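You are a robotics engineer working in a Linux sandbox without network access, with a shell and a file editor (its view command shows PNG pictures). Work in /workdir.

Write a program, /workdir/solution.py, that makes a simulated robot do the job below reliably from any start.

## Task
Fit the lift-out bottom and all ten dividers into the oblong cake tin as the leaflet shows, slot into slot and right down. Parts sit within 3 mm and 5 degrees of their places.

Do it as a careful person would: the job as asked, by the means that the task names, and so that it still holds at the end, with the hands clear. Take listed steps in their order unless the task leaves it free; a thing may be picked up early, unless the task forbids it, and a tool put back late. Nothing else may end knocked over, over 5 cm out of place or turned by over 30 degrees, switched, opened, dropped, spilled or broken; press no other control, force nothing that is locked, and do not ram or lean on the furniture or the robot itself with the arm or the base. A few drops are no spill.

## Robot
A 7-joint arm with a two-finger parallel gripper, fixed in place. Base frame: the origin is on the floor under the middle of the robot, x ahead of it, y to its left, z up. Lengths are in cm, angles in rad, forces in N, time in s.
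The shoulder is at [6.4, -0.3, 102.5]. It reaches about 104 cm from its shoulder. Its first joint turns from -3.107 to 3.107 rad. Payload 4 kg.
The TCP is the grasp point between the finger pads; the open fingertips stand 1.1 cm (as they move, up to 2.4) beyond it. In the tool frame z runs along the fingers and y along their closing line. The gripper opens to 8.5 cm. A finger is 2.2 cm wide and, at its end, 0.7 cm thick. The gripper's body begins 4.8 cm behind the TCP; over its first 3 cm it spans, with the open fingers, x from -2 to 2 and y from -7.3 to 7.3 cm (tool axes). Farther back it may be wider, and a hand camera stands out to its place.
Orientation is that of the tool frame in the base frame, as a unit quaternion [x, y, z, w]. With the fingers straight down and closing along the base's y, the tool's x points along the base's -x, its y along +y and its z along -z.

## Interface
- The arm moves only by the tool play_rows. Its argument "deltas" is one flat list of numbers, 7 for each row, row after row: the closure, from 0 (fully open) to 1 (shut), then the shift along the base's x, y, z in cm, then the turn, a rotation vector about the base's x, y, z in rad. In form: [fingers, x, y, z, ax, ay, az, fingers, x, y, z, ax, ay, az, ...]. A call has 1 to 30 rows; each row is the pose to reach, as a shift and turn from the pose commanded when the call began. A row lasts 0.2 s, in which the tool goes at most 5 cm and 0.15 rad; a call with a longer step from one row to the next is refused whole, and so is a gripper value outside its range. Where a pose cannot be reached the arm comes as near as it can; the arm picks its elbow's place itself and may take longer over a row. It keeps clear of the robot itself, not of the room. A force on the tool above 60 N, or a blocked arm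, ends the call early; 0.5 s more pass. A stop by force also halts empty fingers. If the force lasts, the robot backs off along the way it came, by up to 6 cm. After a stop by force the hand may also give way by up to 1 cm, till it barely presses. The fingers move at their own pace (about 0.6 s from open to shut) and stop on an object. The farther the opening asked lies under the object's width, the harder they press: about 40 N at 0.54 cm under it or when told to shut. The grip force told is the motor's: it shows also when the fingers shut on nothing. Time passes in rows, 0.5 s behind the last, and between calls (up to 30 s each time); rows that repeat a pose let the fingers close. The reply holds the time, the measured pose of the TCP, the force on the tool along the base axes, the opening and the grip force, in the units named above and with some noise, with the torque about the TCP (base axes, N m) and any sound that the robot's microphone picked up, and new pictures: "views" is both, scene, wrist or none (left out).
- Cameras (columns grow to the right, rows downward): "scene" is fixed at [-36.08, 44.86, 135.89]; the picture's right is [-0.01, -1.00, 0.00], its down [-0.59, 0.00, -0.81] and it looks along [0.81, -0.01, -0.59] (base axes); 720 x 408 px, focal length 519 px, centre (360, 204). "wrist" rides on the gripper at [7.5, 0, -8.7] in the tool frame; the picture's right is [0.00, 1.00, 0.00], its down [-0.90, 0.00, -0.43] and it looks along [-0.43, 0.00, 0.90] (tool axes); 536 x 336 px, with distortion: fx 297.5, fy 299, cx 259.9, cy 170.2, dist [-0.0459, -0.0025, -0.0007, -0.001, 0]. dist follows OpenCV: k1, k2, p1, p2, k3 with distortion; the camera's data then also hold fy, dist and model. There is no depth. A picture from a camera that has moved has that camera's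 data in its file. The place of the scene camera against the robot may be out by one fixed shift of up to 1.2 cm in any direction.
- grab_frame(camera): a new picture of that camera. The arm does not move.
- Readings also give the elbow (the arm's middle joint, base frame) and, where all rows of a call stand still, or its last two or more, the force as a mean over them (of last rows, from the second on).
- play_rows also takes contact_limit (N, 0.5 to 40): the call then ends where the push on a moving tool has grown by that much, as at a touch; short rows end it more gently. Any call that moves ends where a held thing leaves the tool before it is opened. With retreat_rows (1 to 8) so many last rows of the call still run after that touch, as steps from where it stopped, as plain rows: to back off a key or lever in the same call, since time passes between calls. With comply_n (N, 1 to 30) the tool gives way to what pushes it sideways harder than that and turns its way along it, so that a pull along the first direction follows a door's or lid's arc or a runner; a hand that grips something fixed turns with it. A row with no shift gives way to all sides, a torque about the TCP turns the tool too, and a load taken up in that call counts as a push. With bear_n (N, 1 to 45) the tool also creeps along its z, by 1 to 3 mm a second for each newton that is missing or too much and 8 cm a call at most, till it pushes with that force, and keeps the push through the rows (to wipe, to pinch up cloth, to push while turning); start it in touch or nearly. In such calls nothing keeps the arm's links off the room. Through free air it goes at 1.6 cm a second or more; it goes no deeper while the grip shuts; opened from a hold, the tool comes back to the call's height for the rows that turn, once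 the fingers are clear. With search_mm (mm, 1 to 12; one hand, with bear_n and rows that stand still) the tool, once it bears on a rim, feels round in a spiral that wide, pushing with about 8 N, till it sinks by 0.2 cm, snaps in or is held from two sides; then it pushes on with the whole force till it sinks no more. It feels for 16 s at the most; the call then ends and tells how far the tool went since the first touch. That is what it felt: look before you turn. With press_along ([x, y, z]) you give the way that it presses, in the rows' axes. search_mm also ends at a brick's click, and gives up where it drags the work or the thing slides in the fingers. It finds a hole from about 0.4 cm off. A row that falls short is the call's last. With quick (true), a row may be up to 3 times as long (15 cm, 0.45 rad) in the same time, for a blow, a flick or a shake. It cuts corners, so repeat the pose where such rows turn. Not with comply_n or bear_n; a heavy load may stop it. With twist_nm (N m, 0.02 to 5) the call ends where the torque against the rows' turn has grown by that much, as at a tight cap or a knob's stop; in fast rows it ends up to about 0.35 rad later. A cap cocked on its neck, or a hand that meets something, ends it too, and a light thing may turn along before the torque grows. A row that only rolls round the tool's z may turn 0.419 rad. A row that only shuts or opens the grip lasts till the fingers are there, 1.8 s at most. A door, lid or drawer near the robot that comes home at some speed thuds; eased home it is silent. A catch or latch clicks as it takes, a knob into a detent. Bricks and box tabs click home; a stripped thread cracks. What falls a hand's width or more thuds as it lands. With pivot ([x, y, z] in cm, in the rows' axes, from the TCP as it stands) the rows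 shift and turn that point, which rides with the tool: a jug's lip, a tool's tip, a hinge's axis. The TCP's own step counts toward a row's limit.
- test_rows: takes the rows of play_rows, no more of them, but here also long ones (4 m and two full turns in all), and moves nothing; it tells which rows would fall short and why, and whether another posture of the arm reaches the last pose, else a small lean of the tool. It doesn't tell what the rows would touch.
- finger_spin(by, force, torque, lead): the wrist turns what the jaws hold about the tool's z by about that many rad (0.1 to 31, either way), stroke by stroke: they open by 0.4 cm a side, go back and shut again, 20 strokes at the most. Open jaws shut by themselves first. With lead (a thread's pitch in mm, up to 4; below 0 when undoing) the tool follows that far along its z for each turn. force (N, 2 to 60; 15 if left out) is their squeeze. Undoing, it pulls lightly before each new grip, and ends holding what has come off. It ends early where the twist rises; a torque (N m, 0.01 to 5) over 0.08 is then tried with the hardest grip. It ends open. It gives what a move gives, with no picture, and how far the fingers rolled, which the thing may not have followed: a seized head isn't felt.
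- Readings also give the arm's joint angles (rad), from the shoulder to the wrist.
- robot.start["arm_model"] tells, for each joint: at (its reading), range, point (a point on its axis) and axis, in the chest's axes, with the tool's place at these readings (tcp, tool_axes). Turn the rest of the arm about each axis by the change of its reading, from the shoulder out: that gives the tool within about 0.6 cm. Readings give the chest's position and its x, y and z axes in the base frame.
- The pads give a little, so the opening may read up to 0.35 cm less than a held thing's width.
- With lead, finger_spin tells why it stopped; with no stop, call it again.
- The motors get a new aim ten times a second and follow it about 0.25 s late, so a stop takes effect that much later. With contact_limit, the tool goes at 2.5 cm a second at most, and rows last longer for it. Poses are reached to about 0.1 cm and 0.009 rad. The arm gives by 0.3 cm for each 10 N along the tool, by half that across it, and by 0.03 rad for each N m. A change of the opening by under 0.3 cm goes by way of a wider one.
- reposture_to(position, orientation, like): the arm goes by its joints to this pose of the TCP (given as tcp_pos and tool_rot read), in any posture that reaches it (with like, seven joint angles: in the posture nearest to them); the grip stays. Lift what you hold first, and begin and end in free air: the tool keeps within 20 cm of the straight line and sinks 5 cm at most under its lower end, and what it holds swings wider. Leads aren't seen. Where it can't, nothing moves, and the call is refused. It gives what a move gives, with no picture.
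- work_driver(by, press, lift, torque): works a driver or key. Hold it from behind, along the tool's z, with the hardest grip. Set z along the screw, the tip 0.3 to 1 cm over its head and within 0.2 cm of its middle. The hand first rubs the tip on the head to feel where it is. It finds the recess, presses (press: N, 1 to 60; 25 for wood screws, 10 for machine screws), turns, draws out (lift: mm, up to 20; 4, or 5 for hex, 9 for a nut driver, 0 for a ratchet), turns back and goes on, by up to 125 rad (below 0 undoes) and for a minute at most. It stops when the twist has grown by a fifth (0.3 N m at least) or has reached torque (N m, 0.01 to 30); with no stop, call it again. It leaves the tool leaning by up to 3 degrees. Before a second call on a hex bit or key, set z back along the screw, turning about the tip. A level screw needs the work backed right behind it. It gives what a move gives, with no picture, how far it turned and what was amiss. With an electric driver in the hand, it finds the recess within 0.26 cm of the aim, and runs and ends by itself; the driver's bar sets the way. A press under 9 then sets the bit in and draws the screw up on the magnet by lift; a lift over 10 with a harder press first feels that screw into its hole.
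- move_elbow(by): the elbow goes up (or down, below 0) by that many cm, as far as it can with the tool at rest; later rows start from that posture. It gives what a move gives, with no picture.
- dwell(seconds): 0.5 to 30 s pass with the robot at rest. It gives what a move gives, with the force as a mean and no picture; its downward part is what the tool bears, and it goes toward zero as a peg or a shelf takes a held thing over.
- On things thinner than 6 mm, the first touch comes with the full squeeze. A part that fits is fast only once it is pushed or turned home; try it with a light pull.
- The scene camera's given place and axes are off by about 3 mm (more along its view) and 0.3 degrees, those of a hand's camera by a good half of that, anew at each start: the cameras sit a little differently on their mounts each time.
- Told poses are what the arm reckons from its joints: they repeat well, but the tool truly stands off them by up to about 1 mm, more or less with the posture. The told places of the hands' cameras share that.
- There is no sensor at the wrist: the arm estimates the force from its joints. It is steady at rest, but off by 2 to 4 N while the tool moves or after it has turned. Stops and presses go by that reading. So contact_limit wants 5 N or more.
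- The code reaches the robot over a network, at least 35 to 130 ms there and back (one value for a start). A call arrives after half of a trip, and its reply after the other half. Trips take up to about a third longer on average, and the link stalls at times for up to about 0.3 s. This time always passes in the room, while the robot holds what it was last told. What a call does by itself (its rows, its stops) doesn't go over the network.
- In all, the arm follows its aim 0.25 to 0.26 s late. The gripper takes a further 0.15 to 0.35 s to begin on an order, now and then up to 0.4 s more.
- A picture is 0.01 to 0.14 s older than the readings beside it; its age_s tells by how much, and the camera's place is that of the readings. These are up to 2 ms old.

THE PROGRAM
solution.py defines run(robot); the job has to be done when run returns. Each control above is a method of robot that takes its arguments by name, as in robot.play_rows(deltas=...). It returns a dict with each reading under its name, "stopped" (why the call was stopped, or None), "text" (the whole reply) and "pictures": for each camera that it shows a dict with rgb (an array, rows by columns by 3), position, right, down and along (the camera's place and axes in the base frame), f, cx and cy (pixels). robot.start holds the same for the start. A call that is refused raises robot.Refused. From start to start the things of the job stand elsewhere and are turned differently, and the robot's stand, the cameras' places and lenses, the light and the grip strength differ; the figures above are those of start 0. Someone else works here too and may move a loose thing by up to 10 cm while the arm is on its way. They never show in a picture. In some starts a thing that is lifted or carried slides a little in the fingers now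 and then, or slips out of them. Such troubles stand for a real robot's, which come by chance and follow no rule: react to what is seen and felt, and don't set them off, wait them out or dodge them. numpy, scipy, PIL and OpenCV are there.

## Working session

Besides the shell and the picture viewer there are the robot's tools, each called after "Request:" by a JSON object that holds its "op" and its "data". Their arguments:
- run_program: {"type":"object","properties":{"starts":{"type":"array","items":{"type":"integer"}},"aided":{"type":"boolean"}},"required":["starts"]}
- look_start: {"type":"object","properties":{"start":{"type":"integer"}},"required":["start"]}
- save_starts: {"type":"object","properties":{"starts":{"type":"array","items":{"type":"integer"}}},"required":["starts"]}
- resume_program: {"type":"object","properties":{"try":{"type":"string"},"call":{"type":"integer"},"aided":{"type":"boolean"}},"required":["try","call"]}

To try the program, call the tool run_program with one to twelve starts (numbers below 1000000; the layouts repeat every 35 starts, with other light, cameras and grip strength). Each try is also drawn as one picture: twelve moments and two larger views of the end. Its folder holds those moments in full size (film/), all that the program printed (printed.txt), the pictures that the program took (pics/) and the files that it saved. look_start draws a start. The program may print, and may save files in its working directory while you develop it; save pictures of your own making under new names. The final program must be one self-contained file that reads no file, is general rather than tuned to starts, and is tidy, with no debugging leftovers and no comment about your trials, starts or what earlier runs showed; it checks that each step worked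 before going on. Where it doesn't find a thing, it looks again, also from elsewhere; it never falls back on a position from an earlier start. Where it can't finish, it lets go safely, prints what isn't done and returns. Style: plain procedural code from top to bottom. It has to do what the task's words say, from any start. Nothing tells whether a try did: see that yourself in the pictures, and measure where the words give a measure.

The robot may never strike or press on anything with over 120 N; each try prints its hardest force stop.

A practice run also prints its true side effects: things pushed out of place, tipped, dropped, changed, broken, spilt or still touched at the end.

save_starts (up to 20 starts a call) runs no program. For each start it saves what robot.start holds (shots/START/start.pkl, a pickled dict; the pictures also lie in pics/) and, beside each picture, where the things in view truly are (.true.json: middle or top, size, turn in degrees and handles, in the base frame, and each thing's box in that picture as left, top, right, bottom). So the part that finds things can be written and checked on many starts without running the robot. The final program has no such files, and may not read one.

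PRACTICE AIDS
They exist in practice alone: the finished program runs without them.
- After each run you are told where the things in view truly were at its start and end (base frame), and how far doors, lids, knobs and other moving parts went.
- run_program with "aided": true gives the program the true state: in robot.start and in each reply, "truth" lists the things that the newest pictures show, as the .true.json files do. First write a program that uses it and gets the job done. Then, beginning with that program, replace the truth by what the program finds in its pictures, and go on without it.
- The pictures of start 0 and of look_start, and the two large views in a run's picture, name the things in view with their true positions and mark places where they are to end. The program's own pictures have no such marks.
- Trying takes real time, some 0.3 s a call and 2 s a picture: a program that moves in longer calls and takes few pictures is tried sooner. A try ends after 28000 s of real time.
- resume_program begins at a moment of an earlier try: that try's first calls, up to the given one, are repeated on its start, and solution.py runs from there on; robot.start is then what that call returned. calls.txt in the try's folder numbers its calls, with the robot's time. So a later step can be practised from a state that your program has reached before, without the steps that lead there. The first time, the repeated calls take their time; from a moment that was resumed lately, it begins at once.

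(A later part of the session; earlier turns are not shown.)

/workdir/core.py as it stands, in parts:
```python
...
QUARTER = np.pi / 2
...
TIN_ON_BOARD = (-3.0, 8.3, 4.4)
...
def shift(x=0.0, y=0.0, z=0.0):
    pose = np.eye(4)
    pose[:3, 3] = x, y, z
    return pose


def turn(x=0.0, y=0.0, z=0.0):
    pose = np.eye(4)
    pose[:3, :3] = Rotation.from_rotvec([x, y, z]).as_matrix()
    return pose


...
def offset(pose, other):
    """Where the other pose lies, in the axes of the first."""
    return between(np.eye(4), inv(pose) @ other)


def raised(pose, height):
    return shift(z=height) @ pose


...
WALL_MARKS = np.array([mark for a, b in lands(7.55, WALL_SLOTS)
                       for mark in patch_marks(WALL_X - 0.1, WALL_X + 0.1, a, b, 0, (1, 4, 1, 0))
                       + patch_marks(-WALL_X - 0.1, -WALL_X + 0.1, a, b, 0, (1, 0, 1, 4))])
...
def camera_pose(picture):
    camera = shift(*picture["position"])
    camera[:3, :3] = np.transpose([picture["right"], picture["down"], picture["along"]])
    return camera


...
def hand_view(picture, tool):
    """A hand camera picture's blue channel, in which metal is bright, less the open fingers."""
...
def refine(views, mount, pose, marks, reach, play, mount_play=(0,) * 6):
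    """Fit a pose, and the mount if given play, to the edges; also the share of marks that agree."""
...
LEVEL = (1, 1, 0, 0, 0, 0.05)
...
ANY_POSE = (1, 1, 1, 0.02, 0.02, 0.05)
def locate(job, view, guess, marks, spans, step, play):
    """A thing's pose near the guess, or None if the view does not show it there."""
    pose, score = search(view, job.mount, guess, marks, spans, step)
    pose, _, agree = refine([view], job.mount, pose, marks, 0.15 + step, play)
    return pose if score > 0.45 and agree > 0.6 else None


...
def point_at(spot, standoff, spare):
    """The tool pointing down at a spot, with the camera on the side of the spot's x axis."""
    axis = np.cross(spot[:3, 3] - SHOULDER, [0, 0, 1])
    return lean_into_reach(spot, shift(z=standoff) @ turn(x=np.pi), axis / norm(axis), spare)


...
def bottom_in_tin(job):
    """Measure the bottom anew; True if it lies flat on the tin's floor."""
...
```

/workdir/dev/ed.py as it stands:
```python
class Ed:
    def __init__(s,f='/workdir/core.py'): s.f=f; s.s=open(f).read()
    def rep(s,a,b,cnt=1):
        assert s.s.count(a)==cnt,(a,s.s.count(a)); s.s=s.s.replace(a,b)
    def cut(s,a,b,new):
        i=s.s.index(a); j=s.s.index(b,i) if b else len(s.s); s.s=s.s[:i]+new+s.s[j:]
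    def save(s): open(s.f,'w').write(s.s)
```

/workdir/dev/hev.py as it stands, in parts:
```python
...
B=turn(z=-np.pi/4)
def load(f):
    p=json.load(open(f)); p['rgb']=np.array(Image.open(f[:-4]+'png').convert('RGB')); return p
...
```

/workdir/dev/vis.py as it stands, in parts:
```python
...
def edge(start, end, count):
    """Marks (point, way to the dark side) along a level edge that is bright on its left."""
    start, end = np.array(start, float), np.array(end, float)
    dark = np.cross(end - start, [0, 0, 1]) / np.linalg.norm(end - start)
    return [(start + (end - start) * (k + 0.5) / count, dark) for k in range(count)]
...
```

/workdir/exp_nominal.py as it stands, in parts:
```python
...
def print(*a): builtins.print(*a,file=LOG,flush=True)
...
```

View /workdir/dev/m.png

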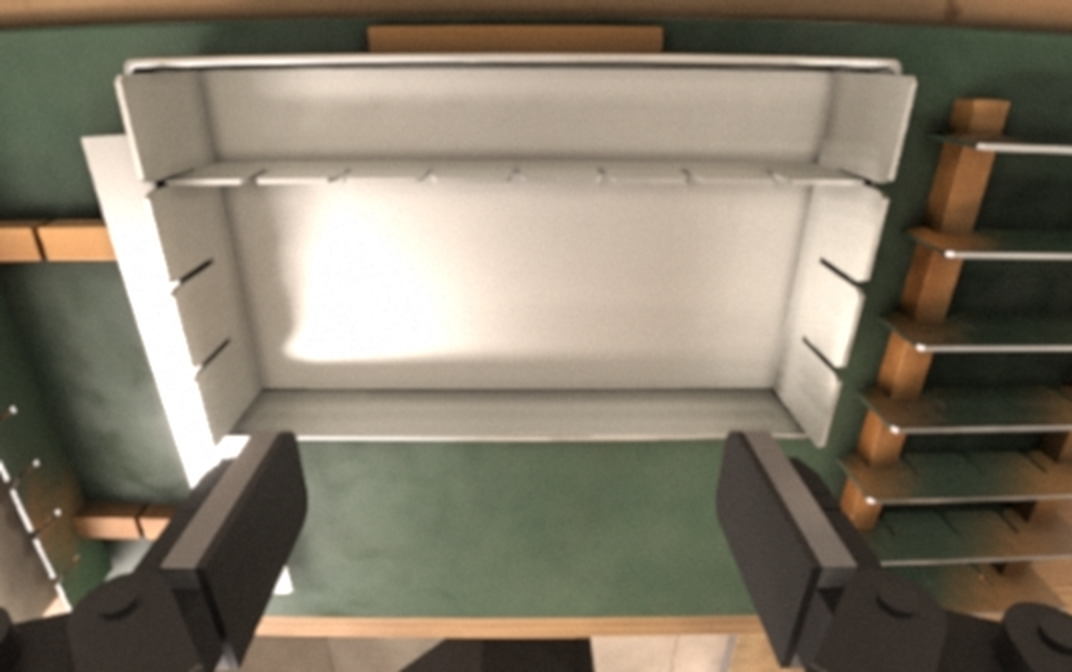

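```bash
cd /workdir; cat > dev/edit21.py <<'E'
from ed import Ed
e=Ed()
e.rep('END_WALL_MARKS = WALL_MARKS[WALL_MARKS[:, 0, 0] < 0]\n','LEFT_WALL_MARKS = WALL_MARKS[WALL_MARKS[:, 0, 0] < 0]\nRIGHT_WALL_MARKS = WALL_MARKS[WALL_MARKS[:, 0, 0] > 0]\n')
e.rep('END_WALL_MARKS','LEFT_WALL_MARKS')
e.rep('END_RIM_MARKS','LEFT_RIM_MARKS',2)
e.rep('def bottom_in_tin(job):','def bottom_in_tin(job, marks):')
e.rep('locate(job, view, seat, WALL_MARKS,','locate(job, view, seat, marks,')
e.rep('refine([view], job.mount, bottom, WALL_MARKS, 0.4','refine([view], job.mount, bottom, marks, 0.4')
e.rep('        if bottom_in_tin(job):','        if bottom_in_tin(job, WALL_MARKS):')
e.rep('            if not bottom_in_tin(job):','            # A fallen divider behind the left wall hides that wall\'s edge.\n            if not (bottom_in_tin(job, WALL_MARKS) or bottom_in_tin(job, RIGHT_WALL_MARKS)):')
e.save()
E
(cd dev; python3 edit21.py); awk 'length>100{print FILENAME": "FNR}' core.py
cat > dev/ev3.py <<'E'
from hev import *
ds=sorted(glob.glob('runs/047_start*')+glob.glob('runs/020_start*'))
R=[]
for d in ds:
    U0,V0=map(float,open(d+'/log.txt').readline().split()[1:]); tin=B@shift(U0,V0,74.2)@shift(*TIN_ON_BOARD)
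    w=point_at(tin@shift(y=.8)@turn(z=QUARTER),15,1.5)@shift(7.5,0,-8.7); n=0
    for f in sorted(glob.glob(d+'/pics/*_wrist.json')):
        j=json.load(open(f))
        if norm(w[:3,3]-j['position'])<.7 and np.dot(j['right'],w[:3,1])>.98 and n<5:
            n+=1; p=load(f); view=hand_view(p,camera_pose(p)); job=SimpleNamespace(mount=np.eye(4)); seat=raised(tin,1.7); o=[]
            for m in (WALL_MARKS,RIGHT_WALL_MARKS):
                b=locate(job,view,seat,m,(.5,.5,0,.02),.1,LEVEL)
                o.append(None if b is None else np.r_[offset(seat,b)[[0,1,5]],offset(seat,refine([view],job.mount,b,m,.4,ANY_POSE)[0])[2]])
            if o[0] is None or o[1] is None: print(f,o)
            else: R.append(o[1]-o[0])
R=np.array(R); print(len(R),R.mean(0).round(3),R.std(0).round(3),abs(R).max(0).round(3))
E
python3 dev/ev3.py
```

```text
runs/020_start1/pics/041_wrist.json [None, array([ 2.06992028e-01, -6.04364955e-02,  7.22802633e-06,  3.43201011e-01])]
runs/020_start1/pics/066_wrist.json [None, array([ 1.94339371e-01, -3.21698290e-02, -3.12750997e-06,  4.08157381e-01])]
runs/020_start1/pics/091_wrist.json [None, array([ 1.85069384e-01, -5.86698846e-02,  1.73864004e-04,  4.31029418e-01])]
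runs/020_start1/pics/114_wrist.json [None, array([ 1.51419647e-01, -4.00098927e-02,  2.49498975e-04,  4.72305705e-01])]
runs/020_start1/pics/132_wrist.json [None, array([ 1.60922572e-01, -4.92599757e-02, -1.25401008e-04,  4.89760383e-01])]
runs/020_start2/pics/037_wrist.json [None, array([-0.03838863,  0.1684392 ,  0.00277549,  0.1988871 ])]
runs/020_start2/pics/064_wrist.json [None, array([-0.08330762,  0.16659057,  0.00436511,  0.22937683])]
runs/020_start2/pics/089_wrist.json [None, array([-0.07561703,  0.17592177,  0.00468929,  0.17257949])]
runs/020_start2/pics/112_wrist.json [None, array([-0.10143401,  0.17312017,  0.00465955,  0.14623193])]
runs/020_start2/pics/130_wrist.json [None, array([-0.07364037,  0.14869504,  0.00735954,  0.11486322])]
runs/020_start24/pics/127_wrist.json [None, array([-0.08967421,  0.01930079,  0.00102685,  0.65275878])]
runs/020_start24/pics/143_wrist.json [None, array([-0.05797577,  0.00087309,  0.00174373,  0.73892577])]
runs/020_start29/pics/042_wrist.json [None, array([-2.36641405e-01,  1.04447884e-02, -1.38108708e-04,  1.07611927e-01])]
runs/020_start29/pics/067_wrist.json [None, array([-2.35138641e-01,  1.46662774e-02, -1.11725238e-04,  1.48141098e-01])]
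runs/020_start29/pics/117_wrist.json [None, array([-0.2765939 , -0.10112409, -0.01103665,  0.26323795])]
runs/020_start29/pics/170_wrist.json [None, array([-0.24867743, -0.04187931, -0.00494867,  0.22985165])]
runs/020_start29/pics/206_wrist.json [None, array([-0.33563343, -0.06702866, -0.00417241,  0.35568919])]
runs/020_start3/pics/114_wrist.json [None, array([-0.16188537,  0.0579116 , -0.00350874,  0.50396853])]
runs/020_start30/pics/041_wrist.json [None, array([ 0.2465291 ,  0.38278855, -0.00539235,  0.60414248])]
runs/020_start30/pics/067_wrist.json [None, array([ 0.15825023,  0.44925428, -0.00850193,  0.5260478 ])]
runs/020_start30/pics/091_wrist.json [None, array([ 0.16183114,  0.43889675, -0.00806223,  0.49728276])]
runs/020_start30/pics/115_wrist.json [None, array([ 0.09155125,  0.43391577, -0.00831851,  0.55375391])]
runs/020_start30/pics/135_wrist.json [None, array([ 0.0781344 ,  0.42322886, -0.00750252,  0.61155265])]
runs/020_start31/pics/039_wrist.json [None, array([ 0.36901211,  0.11640006, -0.00249604,  0.7488813 ])]
runs/020_start31/pics/064_wrist.json [None, array([ 0.3642502 ,  0.09850345, -0.00268544,  0.95786542])]
runs/020_start31/pics/088_wrist.json [None, array([ 0.28486059,  0.08966971, -0.00256412,  0.80201194])]
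runs/020_start31/pics/112_wrist.json [None, array([ 0.26658525,  0.08799423, -0.00238823,  0.8793193 ])]
runs/020_start31/pics/129_wrist.json [None, array([ 0.25824961, -0.01714528,  0.00278568,  0.92470236])]
runs/020_start34/pics/039_wrist.json [None, array([-0.18229806,  0.1435244 ,  0.00138308,  0.41113952])]
runs/020_start34/pics/067_wrist.json [None, array([-0.23556754,  0.18892422,  0.00327915,  0.2061606 ])]
runs/020_start34/pics/094_wrist.json [None, array([-0.29136505,  0.14636921,  0.00434444,  0.2518944 ])]
runs/020_start34/pics/117_wrist.json [None, array([-0.29165599,  0.12522416,  0.00464708,  0.38637157])]
runs/020_start34/pics/135_wrist.json [None, array([-0.28612284,  0.08814606,  0.00800375,  0.32933258])]
runs/020_start4/pics/039_wrist.json [None, array([ 0.0968363 ,  0.16357616, -0.0038085 ,  0.56228668])]
runs/020_start4/pics/064_wrist.json [None, array([ 0.0307333 ,  0.2376833 , -0.00463017,  0.64180628])]
runs/020_start4/pics/088_wrist.json [None, array([ 0.03728031,  0.2052346 , -0.00469439,  0.58321292])]
runs/020_start4/pics/112_wrist.json [None, array([ 0.06002627,  0.18991119, -0.00439075,  0.60670252])]
runs/020_start4/pics/131_wrist.json [None, array([ 0.07792722,  0.15848085, -0.00285165,  0.74545563])]
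runs/020_start5/pics/031_wrist.json [None, None]
runs/020_start7/pics/022_wrist.json [None, None]
runs/020_start7/pics/088_wrist.json [None, array([-0.47648309, -0.00793958,  0.00120203,  0.4554699 ])]
runs/020_start7/pics/111_wrist.json [None, array([-0.45960367, -0.00198724,  0.00096031,  0.33705068])]
runs/020_start7/pics/137_wrist.json [None, array([-0.46885631,  0.00612231,  0.00126449,  0.45635649])]
runs/047_start2/pics/037_wrist.json [None, array([ 1.37061930e-02, -2.20414859e-02, -5.58737981e-05,  1.61493579e-01])]
runs/047_start2/pics/078_wrist.json [None, array([-0.01299915,  0.01220059, -0.0009586 ,  0.24034453])]
runs/047_start2/pics/104_wrist.json [None, array([-4.36898545e-02,  5.03968366e-02,  2.31658554e-04,  2.76204034e-01])]
runs/047_start2/pics/246_wrist.json [None, array([-0.01531455,  0.05971915,  0.00106841,  0.24382322])]
runs/047_start2/pics/262_wrist.json [None, array([-0.02409233,  0.03771892,  0.00385508,  0.08769522])]
runs/047_start21/pics/079_wrist.json [None, array([-0.1481322 , -0.00827808, -0.00184836,  0.579931  ])]
runs/047_start24/pics/093_wrist.json [None, array([-0.06330571,  0.07107354, -0.00705455,  0.68233682])]
24 [ 0.068  0.044 -0.002  0.417] [0.073 0.024 0.002 0.146] [0.171 0.091 0.005 0.643]
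```

```bash
cd /workdir && wc -l core.py && cat core.py | sed -n 1,420p
```

```text
919 core.py
"""Fit the lift-out bottom and the ten dividers into the oblong cake tin.

Lengths are in cm, angles in rad, poses are 4 x 4 matrices with z up. The tin's
pose is the middle of its rim, with x towards the rack of short dividers and y
away from the robot. The bottom's pose lies between the tops of its end walls.
A sheet (a divider or an end wall) has its pose at the middle of its top edge,
with x towards the hand camera; a divider that lies flat has it at its middle,
with y towards its foot. A hold is the tool's pose in a part's axes.
"""
import contextlib
import itertools
from types import SimpleNamespace

import cv2
import numpy as np
from numpy.linalg import inv, norm
from scipy.optimize import least_squares
from scipy.spatial.transform import Rotation

QUARTER = np.pi / 2

# The robot.
SHOULDER = np.array([6.0, 0.0, 102.5])
UPPER_ARM, FOREARM, WRIST_TO_TCP = 42.1, 31.4, 30.95
WRIST_REACH = 73.2
FINGERTIP = 2.4                   # beyond the TCP, with the fingers shut
OPEN, WIDE, AJAR, NARROW, SHUT = 0.0, 0.4, 0.6, 0.8, 1.0
TOUCH = 8.0                       # N

# The kit.
THICKNESS = 0.2
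DIVIDER_HEIGHT = 4.0
TIN_DEPTH = 4.1
WALL_HEIGHT = 5.8
WALL_X = 13.85
WALL_SLOTS = 3.9 * np.arange(1, -2, -1)
LONG_SLOTS = 3.5 * np.arange(-3, 4)
DIVIDER_UNDER_WALL = 1.6
BAR_HEIGHT = 1.4
TIN_ON_BOARD = (-3.0, 8.3, 4.4)
CLEARING = (-3.0, -10.0)          # the middle of the board's free part, in front of the tin

# The fitting.
CARRY = 7.5                       # a divider is carried this high over its seat
SEATED = 0.25                     # a part that stands higher is not right down
NUDGES = (0, 0, 0.15, -0.15, 0.3, -0.3)     # a divider's aim after so many misses


class Unfinished(Exception):
    """The job cannot go on."""


class Slipped(Exception):
    """The fingers are empty although they should hold a part."""


# ---------------------------------------------------------------- poses

def shift(x=0.0, y=0.0, z=0.0):
    pose = np.eye(4)
    pose[:3, 3] = x, y, z
    return pose


def turn(x=0.0, y=0.0, z=0.0):
    pose = np.eye(4)
    pose[:3, :3] = Rotation.from_rotvec([x, y, z]).as_matrix()
    return pose


def place(pose, points):
    return points @ pose[:3, :3].T + pose[:3, 3]


def between(start, goal):
    """The shift and the rotation vector that lead from one pose to another."""
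    rotation = Rotation.from_matrix(goal[:3, :3] @ start[:3, :3].T)
    return np.r_[goal[:3, 3] - start[:3, 3], rotation.as_rotvec()]


def advance(pose, step):
    moved = turn(*step[3:]) @ pose
    moved[:3, 3] = pose[:3, 3] + step[:3]
    return moved


def offset(pose, other):
    """Where the other pose lies, in the axes of the first."""
    return between(np.eye(4), inv(pose) @ other)


def raised(pose, height):
    return shift(z=height) @ pose


# ---------------------------------------------------------------- models

def edge_marks(start, end, count):
    """Marks (a point, the way to the dark side) on a level edge that is bright on its left."""
    start, end = np.array(start, float), np.array(end, float)
    dark = np.cross(end - start, [0, 0, 1]) / norm(end - start)
    return [(start + (end - start) * (k + 0.5) / count, dark) for k in range(count)]


def patch_marks(x0, x1, y0, y1, z, counts):
    """Marks on the four sides (-y, +x, +y, -x) of a bright rectangle."""
    corners = [(x0, y0, z), (x1, y0, z), (x1, y1, z), (x0, y1, z), (x0, y0, z)]
    return [mark for k in range(4) for mark in edge_marks(corners[k], corners[k + 1], counts[k])]


def lands(half_length, slots):
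    """The stretches of a top edge between the mouths of its slots."""
    mouths = [slot + side for slot in sorted(slots) for side in (-0.35, 0.35)]
    return np.reshape([-half_length, *mouths, half_length], (-1, 2))


def cut_marks(slots, start, end, count):
    """Marks on the sides of the dark slots of a divider that lies flat."""
    return np.array([mark for x in slots
                     for mark in patch_marks(x + 0.15, x - 0.15, start, end, 0, (0, count) * 2)])


RIM_MARKS = np.array(patch_marks(-14.5, 14.5, -8.35, 8.35, 0, (24, 14, 24, 14)))
WALL_MARKS = np.array([mark for a, b in lands(7.55, WALL_SLOTS)
                       for mark in patch_marks(WALL_X - 0.1, WALL_X + 0.1, a, b, 0, (1, 4, 1, 0))
                       + patch_marks(-WALL_X - 0.1, -WALL_X + 0.1, a, b, 0, (1, 0, 1, 4))])
PLATE_MARKS = np.array(patch_marks(-13, 13, -7.8, 7.8, 0.2 - WALL_HEIGHT, (16, 0, 16, 0)))
BOTTOM_MARKS = np.concatenate([WALL_MARKS, PLATE_MARKS])
PINCH_MARKS = np.array(edge_marks((13, 7.8, 0.2 - WALL_HEIGHT), (4, 7.8, 0.2 - WALL_HEIGHT), 12))
LEFT_RIM_MARKS = RIM_MARKS[RIM_MARKS[:, 1, 0] < -0.5]
LEFT_WALL_MARKS = WALL_MARKS[WALL_MARKS[:, 0, 0] < 0]
RIGHT_WALL_MARKS = WALL_MARKS[WALL_MARKS[:, 0, 0] > 0]
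MOUTH_MARKS = np.array(patch_marks(7.35, 7.9, -0.1, 0.1, 0, (3, 0, 3, 0))
                       + patch_marks(7.35, 6.65, -0.05, 0.05, 0, (0, 2, 0, 4)))

# Racks, the rest and the bed are poses on the board, seats poses on the bottom. A divider
# is lowered through stages of (height over its seat, shift away from its low end, pitch).
# On the rest it is stood to be levelled. A fallen one is laid on the bed: across the rack's
# bars, with its foot just before a slot.
LONG = SimpleNamespace(
    name="long divider",
    marks=np.array([mark for a, b in lands(13.75, LONG_SLOTS)
                    for mark in patch_marks(a, b, -0.1, 0.1, 0, (3, 1, 3, 1))]),
    outline=np.array(patch_marks(-13.9, 13.9, -2, 2, 0, (8, 3, 8, 3))),
    cuts=cut_marks(LONG_SLOTS, -1.6, -0.1, 2),
    racks=[shift(x, 0, 4) @ turn(z=QUARTER) for x in (-21.4, -25.6, -29.8)],
    rest=shift(*CLEARING, 4) @ turn(z=2 * QUARTER),
    bed=shift(-27.0, -3.7, BAR_HEIGHT + THICKNESS) @ turn(z=QUARTER),
    seats=[shift(0, y, -DIVIDER_UNDER_WALL) @ turn(z=2 * QUARTER) for y in WALL_SLOTS],
    stages=((CARRY - 1, 0.08, 0.045), (3.9, 0.08, 0.045), (1.35, 0.08, 0.045),
            (1.35, -0.05, 0.023), (1.15, -0.05, 0), (-0.15, 0, 0)))
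SHORT = SimpleNamespace(
    name="short divider",
    marks=np.array(patch_marks(-7.72, 7.72, -0.1, 0.1, 0, (12, 3, 12, 3))),
    outline=np.array(patch_marks(-7.8, 7.8, -2, 2, 0, (8, 3, 8, 3))),
    cuts=cut_marks(WALL_SLOTS, 0.1, 1.6, 4),
    racks=[shift(23.5, y, 4) for y in 4.5 * np.arange(-3, 4)],
    rest=shift(*CLEARING, 4) @ turn(z=QUARTER),
    bed=shift(23.5, 1.7, BAR_HEIGHT + THICKNESS),
    seats=[shift(x, 0, -DIVIDER_UNDER_WALL) @ turn(z=QUARTER) for x in LONG_SLOTS],
    stages=((CARRY - 1, 0, 0), (-0.15, 0, 0)))


def board_pattern(x, y):
    """How green the board looks from above: table and rack bars below 0, bare metal 0."""
    def box(mid_x, mid_y, half_x, half_y):
        return (abs(x - mid_x) < half_x) & (abs(y - mid_y) < half_y)

    pattern = np.where(box(0, 0, 32, 18), 1.0, -0.7)
    pattern[box(-3, 8.3, 14.3, 8.2) | box(-3, -10, 14, 7.8)] = 0
    pattern[box(-25.6, 9, 5.5, 1) | box(-25.6, -9, 5.5, 1)] = -0.3
    pattern[box(17.5, 0, 1, 15) | box(29.5, 0, 1, 15)] = -0.3
    used = box(0, 0, 35, 21)
    pattern = (pattern - pattern[used].mean()) * used
    return (pattern / np.sum(pattern ** 2)).astype(np.float32)


# ---------------------------------------------------------------- seeing

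def camera_pose(picture):
    camera = shift(*picture["position"])
    camera[:3, :3] = np.transpose([picture["right"], picture["down"], picture["along"]])
    return camera


def sample(picture, image, points):
    """The image's values at points given in the camera's axes; NaN where it does not see them."""
    x, y = points[..., 0] / points[..., 2], points[..., 1] / points[..., 2]
    k1, k2, p1, p2, k3 = picture.get("dist", np.zeros(5))
    r2 = x * x + y * y
    scale = 1 + r2 * (k1 + r2 * (k2 + r2 * k3))
    col = picture["f"] * (x * scale + 2 * p1 * x * y + p2 * (r2 + 2 * x * x)) + picture["cx"] - 0.5
    row = (picture.get("fy", picture["f"]) * (y * scale + 2 * p2 * x * y + p1 * (r2 + 2 * y * y))
           + picture["cy"] - 0.5)
    col[(points[..., 2] <= 0) | (r2 > 2)] = -9
    return cv2.remap(image, col.astype(np.float32), row.astype(np.float32), cv2.INTER_LINEAR,
                     borderValue=np.nan)


def match_board(picture):
    """The board's rough pose from its colours in one picture, and how well they match."""
    red, green, blue = cv2.split(cv2.GaussianBlur(picture["rgb"].astype(np.float32), (0, 0), 1.5))
    greenness = (green - red) / (red + green + blue + 30)
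    greenness = np.clip((greenness - np.median(greenness)) / 0.08, -1, 1)
    x, y = np.meshgrid(*[np.arange(-42, 42.1, 1.5)] * 2)
    patterns = {yaw: board_pattern(x * np.cos(yaw) + y * np.sin(yaw),
                                   y * np.cos(yaw) - x * np.sin(yaw))
                for yaw in np.radians(np.arange(-180, 180, 3))}
    x, y = np.meshgrid(*[np.arange(-120, 120.1, 1.5)] * 2)
    best, board = -1.0, None
    for z in np.arange(58.0, 98.0, 3.0):
        points = place(inv(camera_pose(picture)), np.dstack([x, y, np.full_like(x, z)]))
        plan = np.nan_to_num(sample(picture, greenness, points))
        for yaw, pattern in patterns.items():
            faces_robot = y * np.cos(yaw) - x * np.sin(yaw) > 0
            score = cv2.filter2D(plan, -1, pattern, borderType=cv2.BORDER_CONSTANT) * faces_robot
            at = np.unravel_index(score.argmax(), score.shape)
            if score[at] > best:
                # The pattern is seen at about the height of the things on the board.
                best, board = score[at], shift(x[at], y[at], z - 3) @ turn(z=yaw)
    return board, best


def hand_view(picture, tool):
    """A hand camera picture's blue channel, in which metal is bright, less the open fingers."""
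    blue = cv2.GaussianBlur(picture["rgb"][..., 2].astype(np.float32), (0, 0), 0.6)
    finger = np.array([(100, 245), (100, 212), (135, 212), (280, 320), (280, 340), (120, 340)])
    for side in (-1, 1):
        cv2.fillPoly(blue, [(finger * [side, 1] + [picture["cx"], 0]).astype(np.int32)], np.nan)
    return SimpleNamespace(picture=picture, blue=blue, tool=tool,
                           camera=inv(tool) @ camera_pose(picture))


def into_camera(view, mount):
    """Takes the base frame into the camera's axes; mount is the camera's error on the hand."""
    return inv(view.tool @ mount @ view.camera)


def search(view, mount, pose, marks, spans, step):
    """The pose within spans (x, y, z, yaw) at which most marks lie on an edge, and their share."""
    steps = step * np.array([1, 1, 2, 1 / np.abs(marks[:, 0]).max()])
    *axes, yaws = [size * np.arange(-int(span / size), int(span / size) + 1)
                   for span, size in zip(spans, steps)]
    slides = np.array(list(itertools.product(*axes)))
    seen = into_camera(view, mount) @ pose
    best, found = -2.0, pose
    for yaw in yaws:
        sides = [place(turn(z=yaw), marks[:, 0] + side * marks[:, 1]) for side in (-step, step)]
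        light, dark = [sample(view.picture, view.blue, place(seen, slides[:, None] + points))
                       for points in sides]
        score = np.nan_to_num(np.clip(5 * (light - dark) / (light + dark + 20), -1, 1)).mean(axis=1)
        if score.max() > best:
            best, found = score.max(), pose @ shift(*slides[score.argmax()]) @ turn(z=yaw)
    return found, best


def sight_edges(view, mount, pose, marks, reach):
    """For marks with an edge within reach: its distance and the plane through it and the camera."""
    seen = into_camera(view, mount) @ pose
    across = np.arange(-reach - 0.08, reach + 0.09, 0.02)
    crossings = marks[:, :1] + marks[:, 1:] * across[:, None]
    level = sample(view.picture, view.blue, place(seen, crossings))
    visible = np.isfinite(level).all(axis=1)
    marks, level = marks[visible], level[visible]
    fall = level[:, :-8] - level[:, 8:]
    near_peak = abs(np.arange(fall.shape[1]) - fall.argmax(axis=1)[:, None]) < 6
    weight = np.clip(fall - 0.7 * fall.max(axis=1, keepdims=True), 0, None) * near_peak + 1e-9
    distance = weight @ across[4:-4] / weight.sum(axis=1)
    planes = np.cross(place(seen, marks[:, 0] + marks[:, 1] * distance[:, None]),
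                      np.cross(marks[:, 1], [0, 0, 1]) @ seen[:3, :3].T)
    planes /= norm(planes, axis=1, keepdims=True)
    clear = fall.max(axis=1) > 0.1 * (level.mean(axis=1) + 10)
    return SimpleNamespace(points=marks[clear, 0], planes=planes[clear], distance=distance[clear],
                           visible=visible.sum())


def refine(views, mount, pose, marks, reach, play, mount_play=(0,) * 6):
    """Fit a pose, and the mount if given play, to the edges; also the share of marks that agree."""
    play = np.r_[play, mount_play]
    free = play > 0

    def unpack(values):
        change = np.zeros(12)
        change[free] = values * play[free]
        return (pose @ advance(np.eye(4), change[:6]), mount @ advance(np.eye(4), change[6:]))

    def misses(values, sights):
        part, camera = unpack(values)
        gaps = [np.sum(place(into_camera(view, camera) @ part, sight.points) * sight.planes, axis=1)
                for view, sight in zip(views, sights)]
        return np.concatenate([0.3 * values, np.concatenate(gaps) / 0.04])

    values = np.zeros(free.sum())
    for near in np.linspace(reach, 0.2, 4):
        part, camera = unpack(values)
        sights = [sight_edges(view, camera, part, marks, near) for view in views]
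        values = least_squares(misses, values, args=(sights,), loss="cauchy").x
    agree = sum(np.sum(abs(sight.distance) < 0.1) for sight in sights)
    visible = max(sum(sight.visible for sight in sights), len(marks) / 2)
    return *unpack(values), agree / visible


# How freely a fit may shift a pose along, and turn it about, its x, y and z.
UNTURNED = (1, 1, 0, 0, 0, 0)
LEVEL = (1, 1, 0, 0, 0, 0.05)
ANY_HEIGHT = (1, 1, 1, 0, 0, 0.05)
ANY_POSE = (1, 1, 1, 0.02, 0.02, 0.05)


def locate(job, view, guess, marks, spans, step, play):
    """A thing's pose near the guess, or None if the view does not show it there."""
    pose, score = search(view, job.mount, guess, marks, spans, step)
    pose, _, agree = refine([view], job.mount, pose, marks, 0.15 + step, play)
    return pose if score > 0.45 and agree > 0.6 else None


# ---------------------------------------------------------------- moving

def spread(opening):
    """The closure that opens the fingers so wide."""
    return 1 - opening / 8.5


def note_reading(job, reading):
    job.reading = reading
    job.tool = shift(*reading["tcp_pos"])
    job.tool[:3, :3] = Rotation.from_quat(reading["tool_rot"]).as_matrix()


def move(job, goal, fingers, stride=4.0, rests=1, **options):
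    """One straight move. The arm's aim is tracked from the readings."""
    step = between(job.aim, goal)
    count = int(max(norm(step[:3]) / stride, norm(step[3:]) / 0.14)) + 1
    count = min(count, 30 - rests)
    rows = np.outer(np.minimum(np.arange(1, count + rests + 1) / count, 1), step)
    rows = np.c_[np.full(len(rows), fingers), rows]
    note_reading(job, job.robot.play_rows(deltas=rows.ravel().tolist(), **options))
    if job.reading["stopped"]:
        job.aim = job.tool
    elif "contact_limit" in options:
        job.aim = goal
    else:
        job.aim = advance(goal, 0.6 * between(goal, job.tool))
    if job.hold is not None and fingers == SHUT and job.reading["opening"] < 0.08:
        print("A part has slipped out of the fingers.")
        job.hold = None
        raise Slipped


def travel(job, goal, fingers, **options):
    """A move through free air, checked for having arrived. A wide turn goes by the outward side."""
    swing = twist(goal) - twist(job.aim)
    if abs(swing) > 2.5:
        move(job, advance(job.aim, np.r_[0, 0, 0, 0, 0, swing / 2]), fingers)
    for _ in range(2):
        move(job, goal, fingers, **options)
        if norm(between(job.tool, goal)[:3]) < 1.0:
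            return
    raise Unfinished(f"the arm did not get where it should ({job.reading['stopped']})")


def trim(job, goal, fingers):
    """Take out what friction in the joints leaves of an error."""
    for _ in range(3):
        error = offset(goal, job.tool)
        if norm(error[:2]) < 0.06 and abs(error[5]) < 0.0045:
            return
        move(job, goal, fingers)


def feel(job, goal, fingers, stride=0.4):
    """Go slowly, until something is touched; returns how far above the goal the tool ended."""
    move(job, goal, fingers, stride=stride, contact_limit=TOUCH)
    return job.tool[2, 3] - goal[2, 3]


def wrist(tool):
    """Where the wrist is from the shoulder."""
    return tool[:3, 3] - WRIST_TO_TCP * tool[:3, 2] - SHOULDER


def stretch(tool):
    return norm(wrist(tool))


def twist(tool):
    """How far the hand camera is turned away from the arm's outward direction."""
    x, y, _ = tool[:3, 3] - SHOULDER
    return (np.arctan2(tool[1, 0], tool[0, 0]) - np.arctan2(y, x) + np.pi) % (2 * np.pi) - np.pi


def elbow_up(tool):
    """The joint angles that reach a pose with the elbow straight up."""
    x, y, z = wrist(tool)
    swing = np.arctan2(y, x)
    cosine = (stretch(tool) ** 2 - UPPER_ARM ** 2 - FOREARM ** 2) / (2 * UPPER_ARM * FOREARM)
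    bend = np.arccos(min(cosine, 1))
    lean = np.arctan2(np.hypot(x, y), z) - np.angle(UPPER_ARM + FOREARM * np.exp(1j * bend))
    hand = inv(turn(z=swing) @ turn(y=lean + bend)) @ tool @ turn(z=np.pi)
    roll = np.arctan(hand[1, 2] / hand[0, 2])
    hand = turn(z=-roll) @ hand
    pitch, spin = np.arctan2(hand[0, 2], hand[2, 2]), np.arctan2(hand[1, 0], hand[1, 1])
    return [swing, lean, 0.0, bend, -roll, pitch, -spin]


def approach(job, goal):
    """Go to a pose by the joints, with the elbow up and clear of the room; False if refused."""
    try:
        note_reading(job, job.robot.reposture_to(
            position=goal[:3, 3].tolist(), like=elbow_up(goal),
            orientation=Rotation.from_matrix(goal[:3, :3]).as_quat().tolist()))
    except job.robot.Refused:
        return False
    job.aim = job.tool
    return True


def lean_into_reach(pivot, hold, axis, spare=0.0):
    """The tool's pose pivot @ hold, leaned about the axis through the pivot as little as needed."""
    for angle in np.arange(0, 0.6, 0.002):
```

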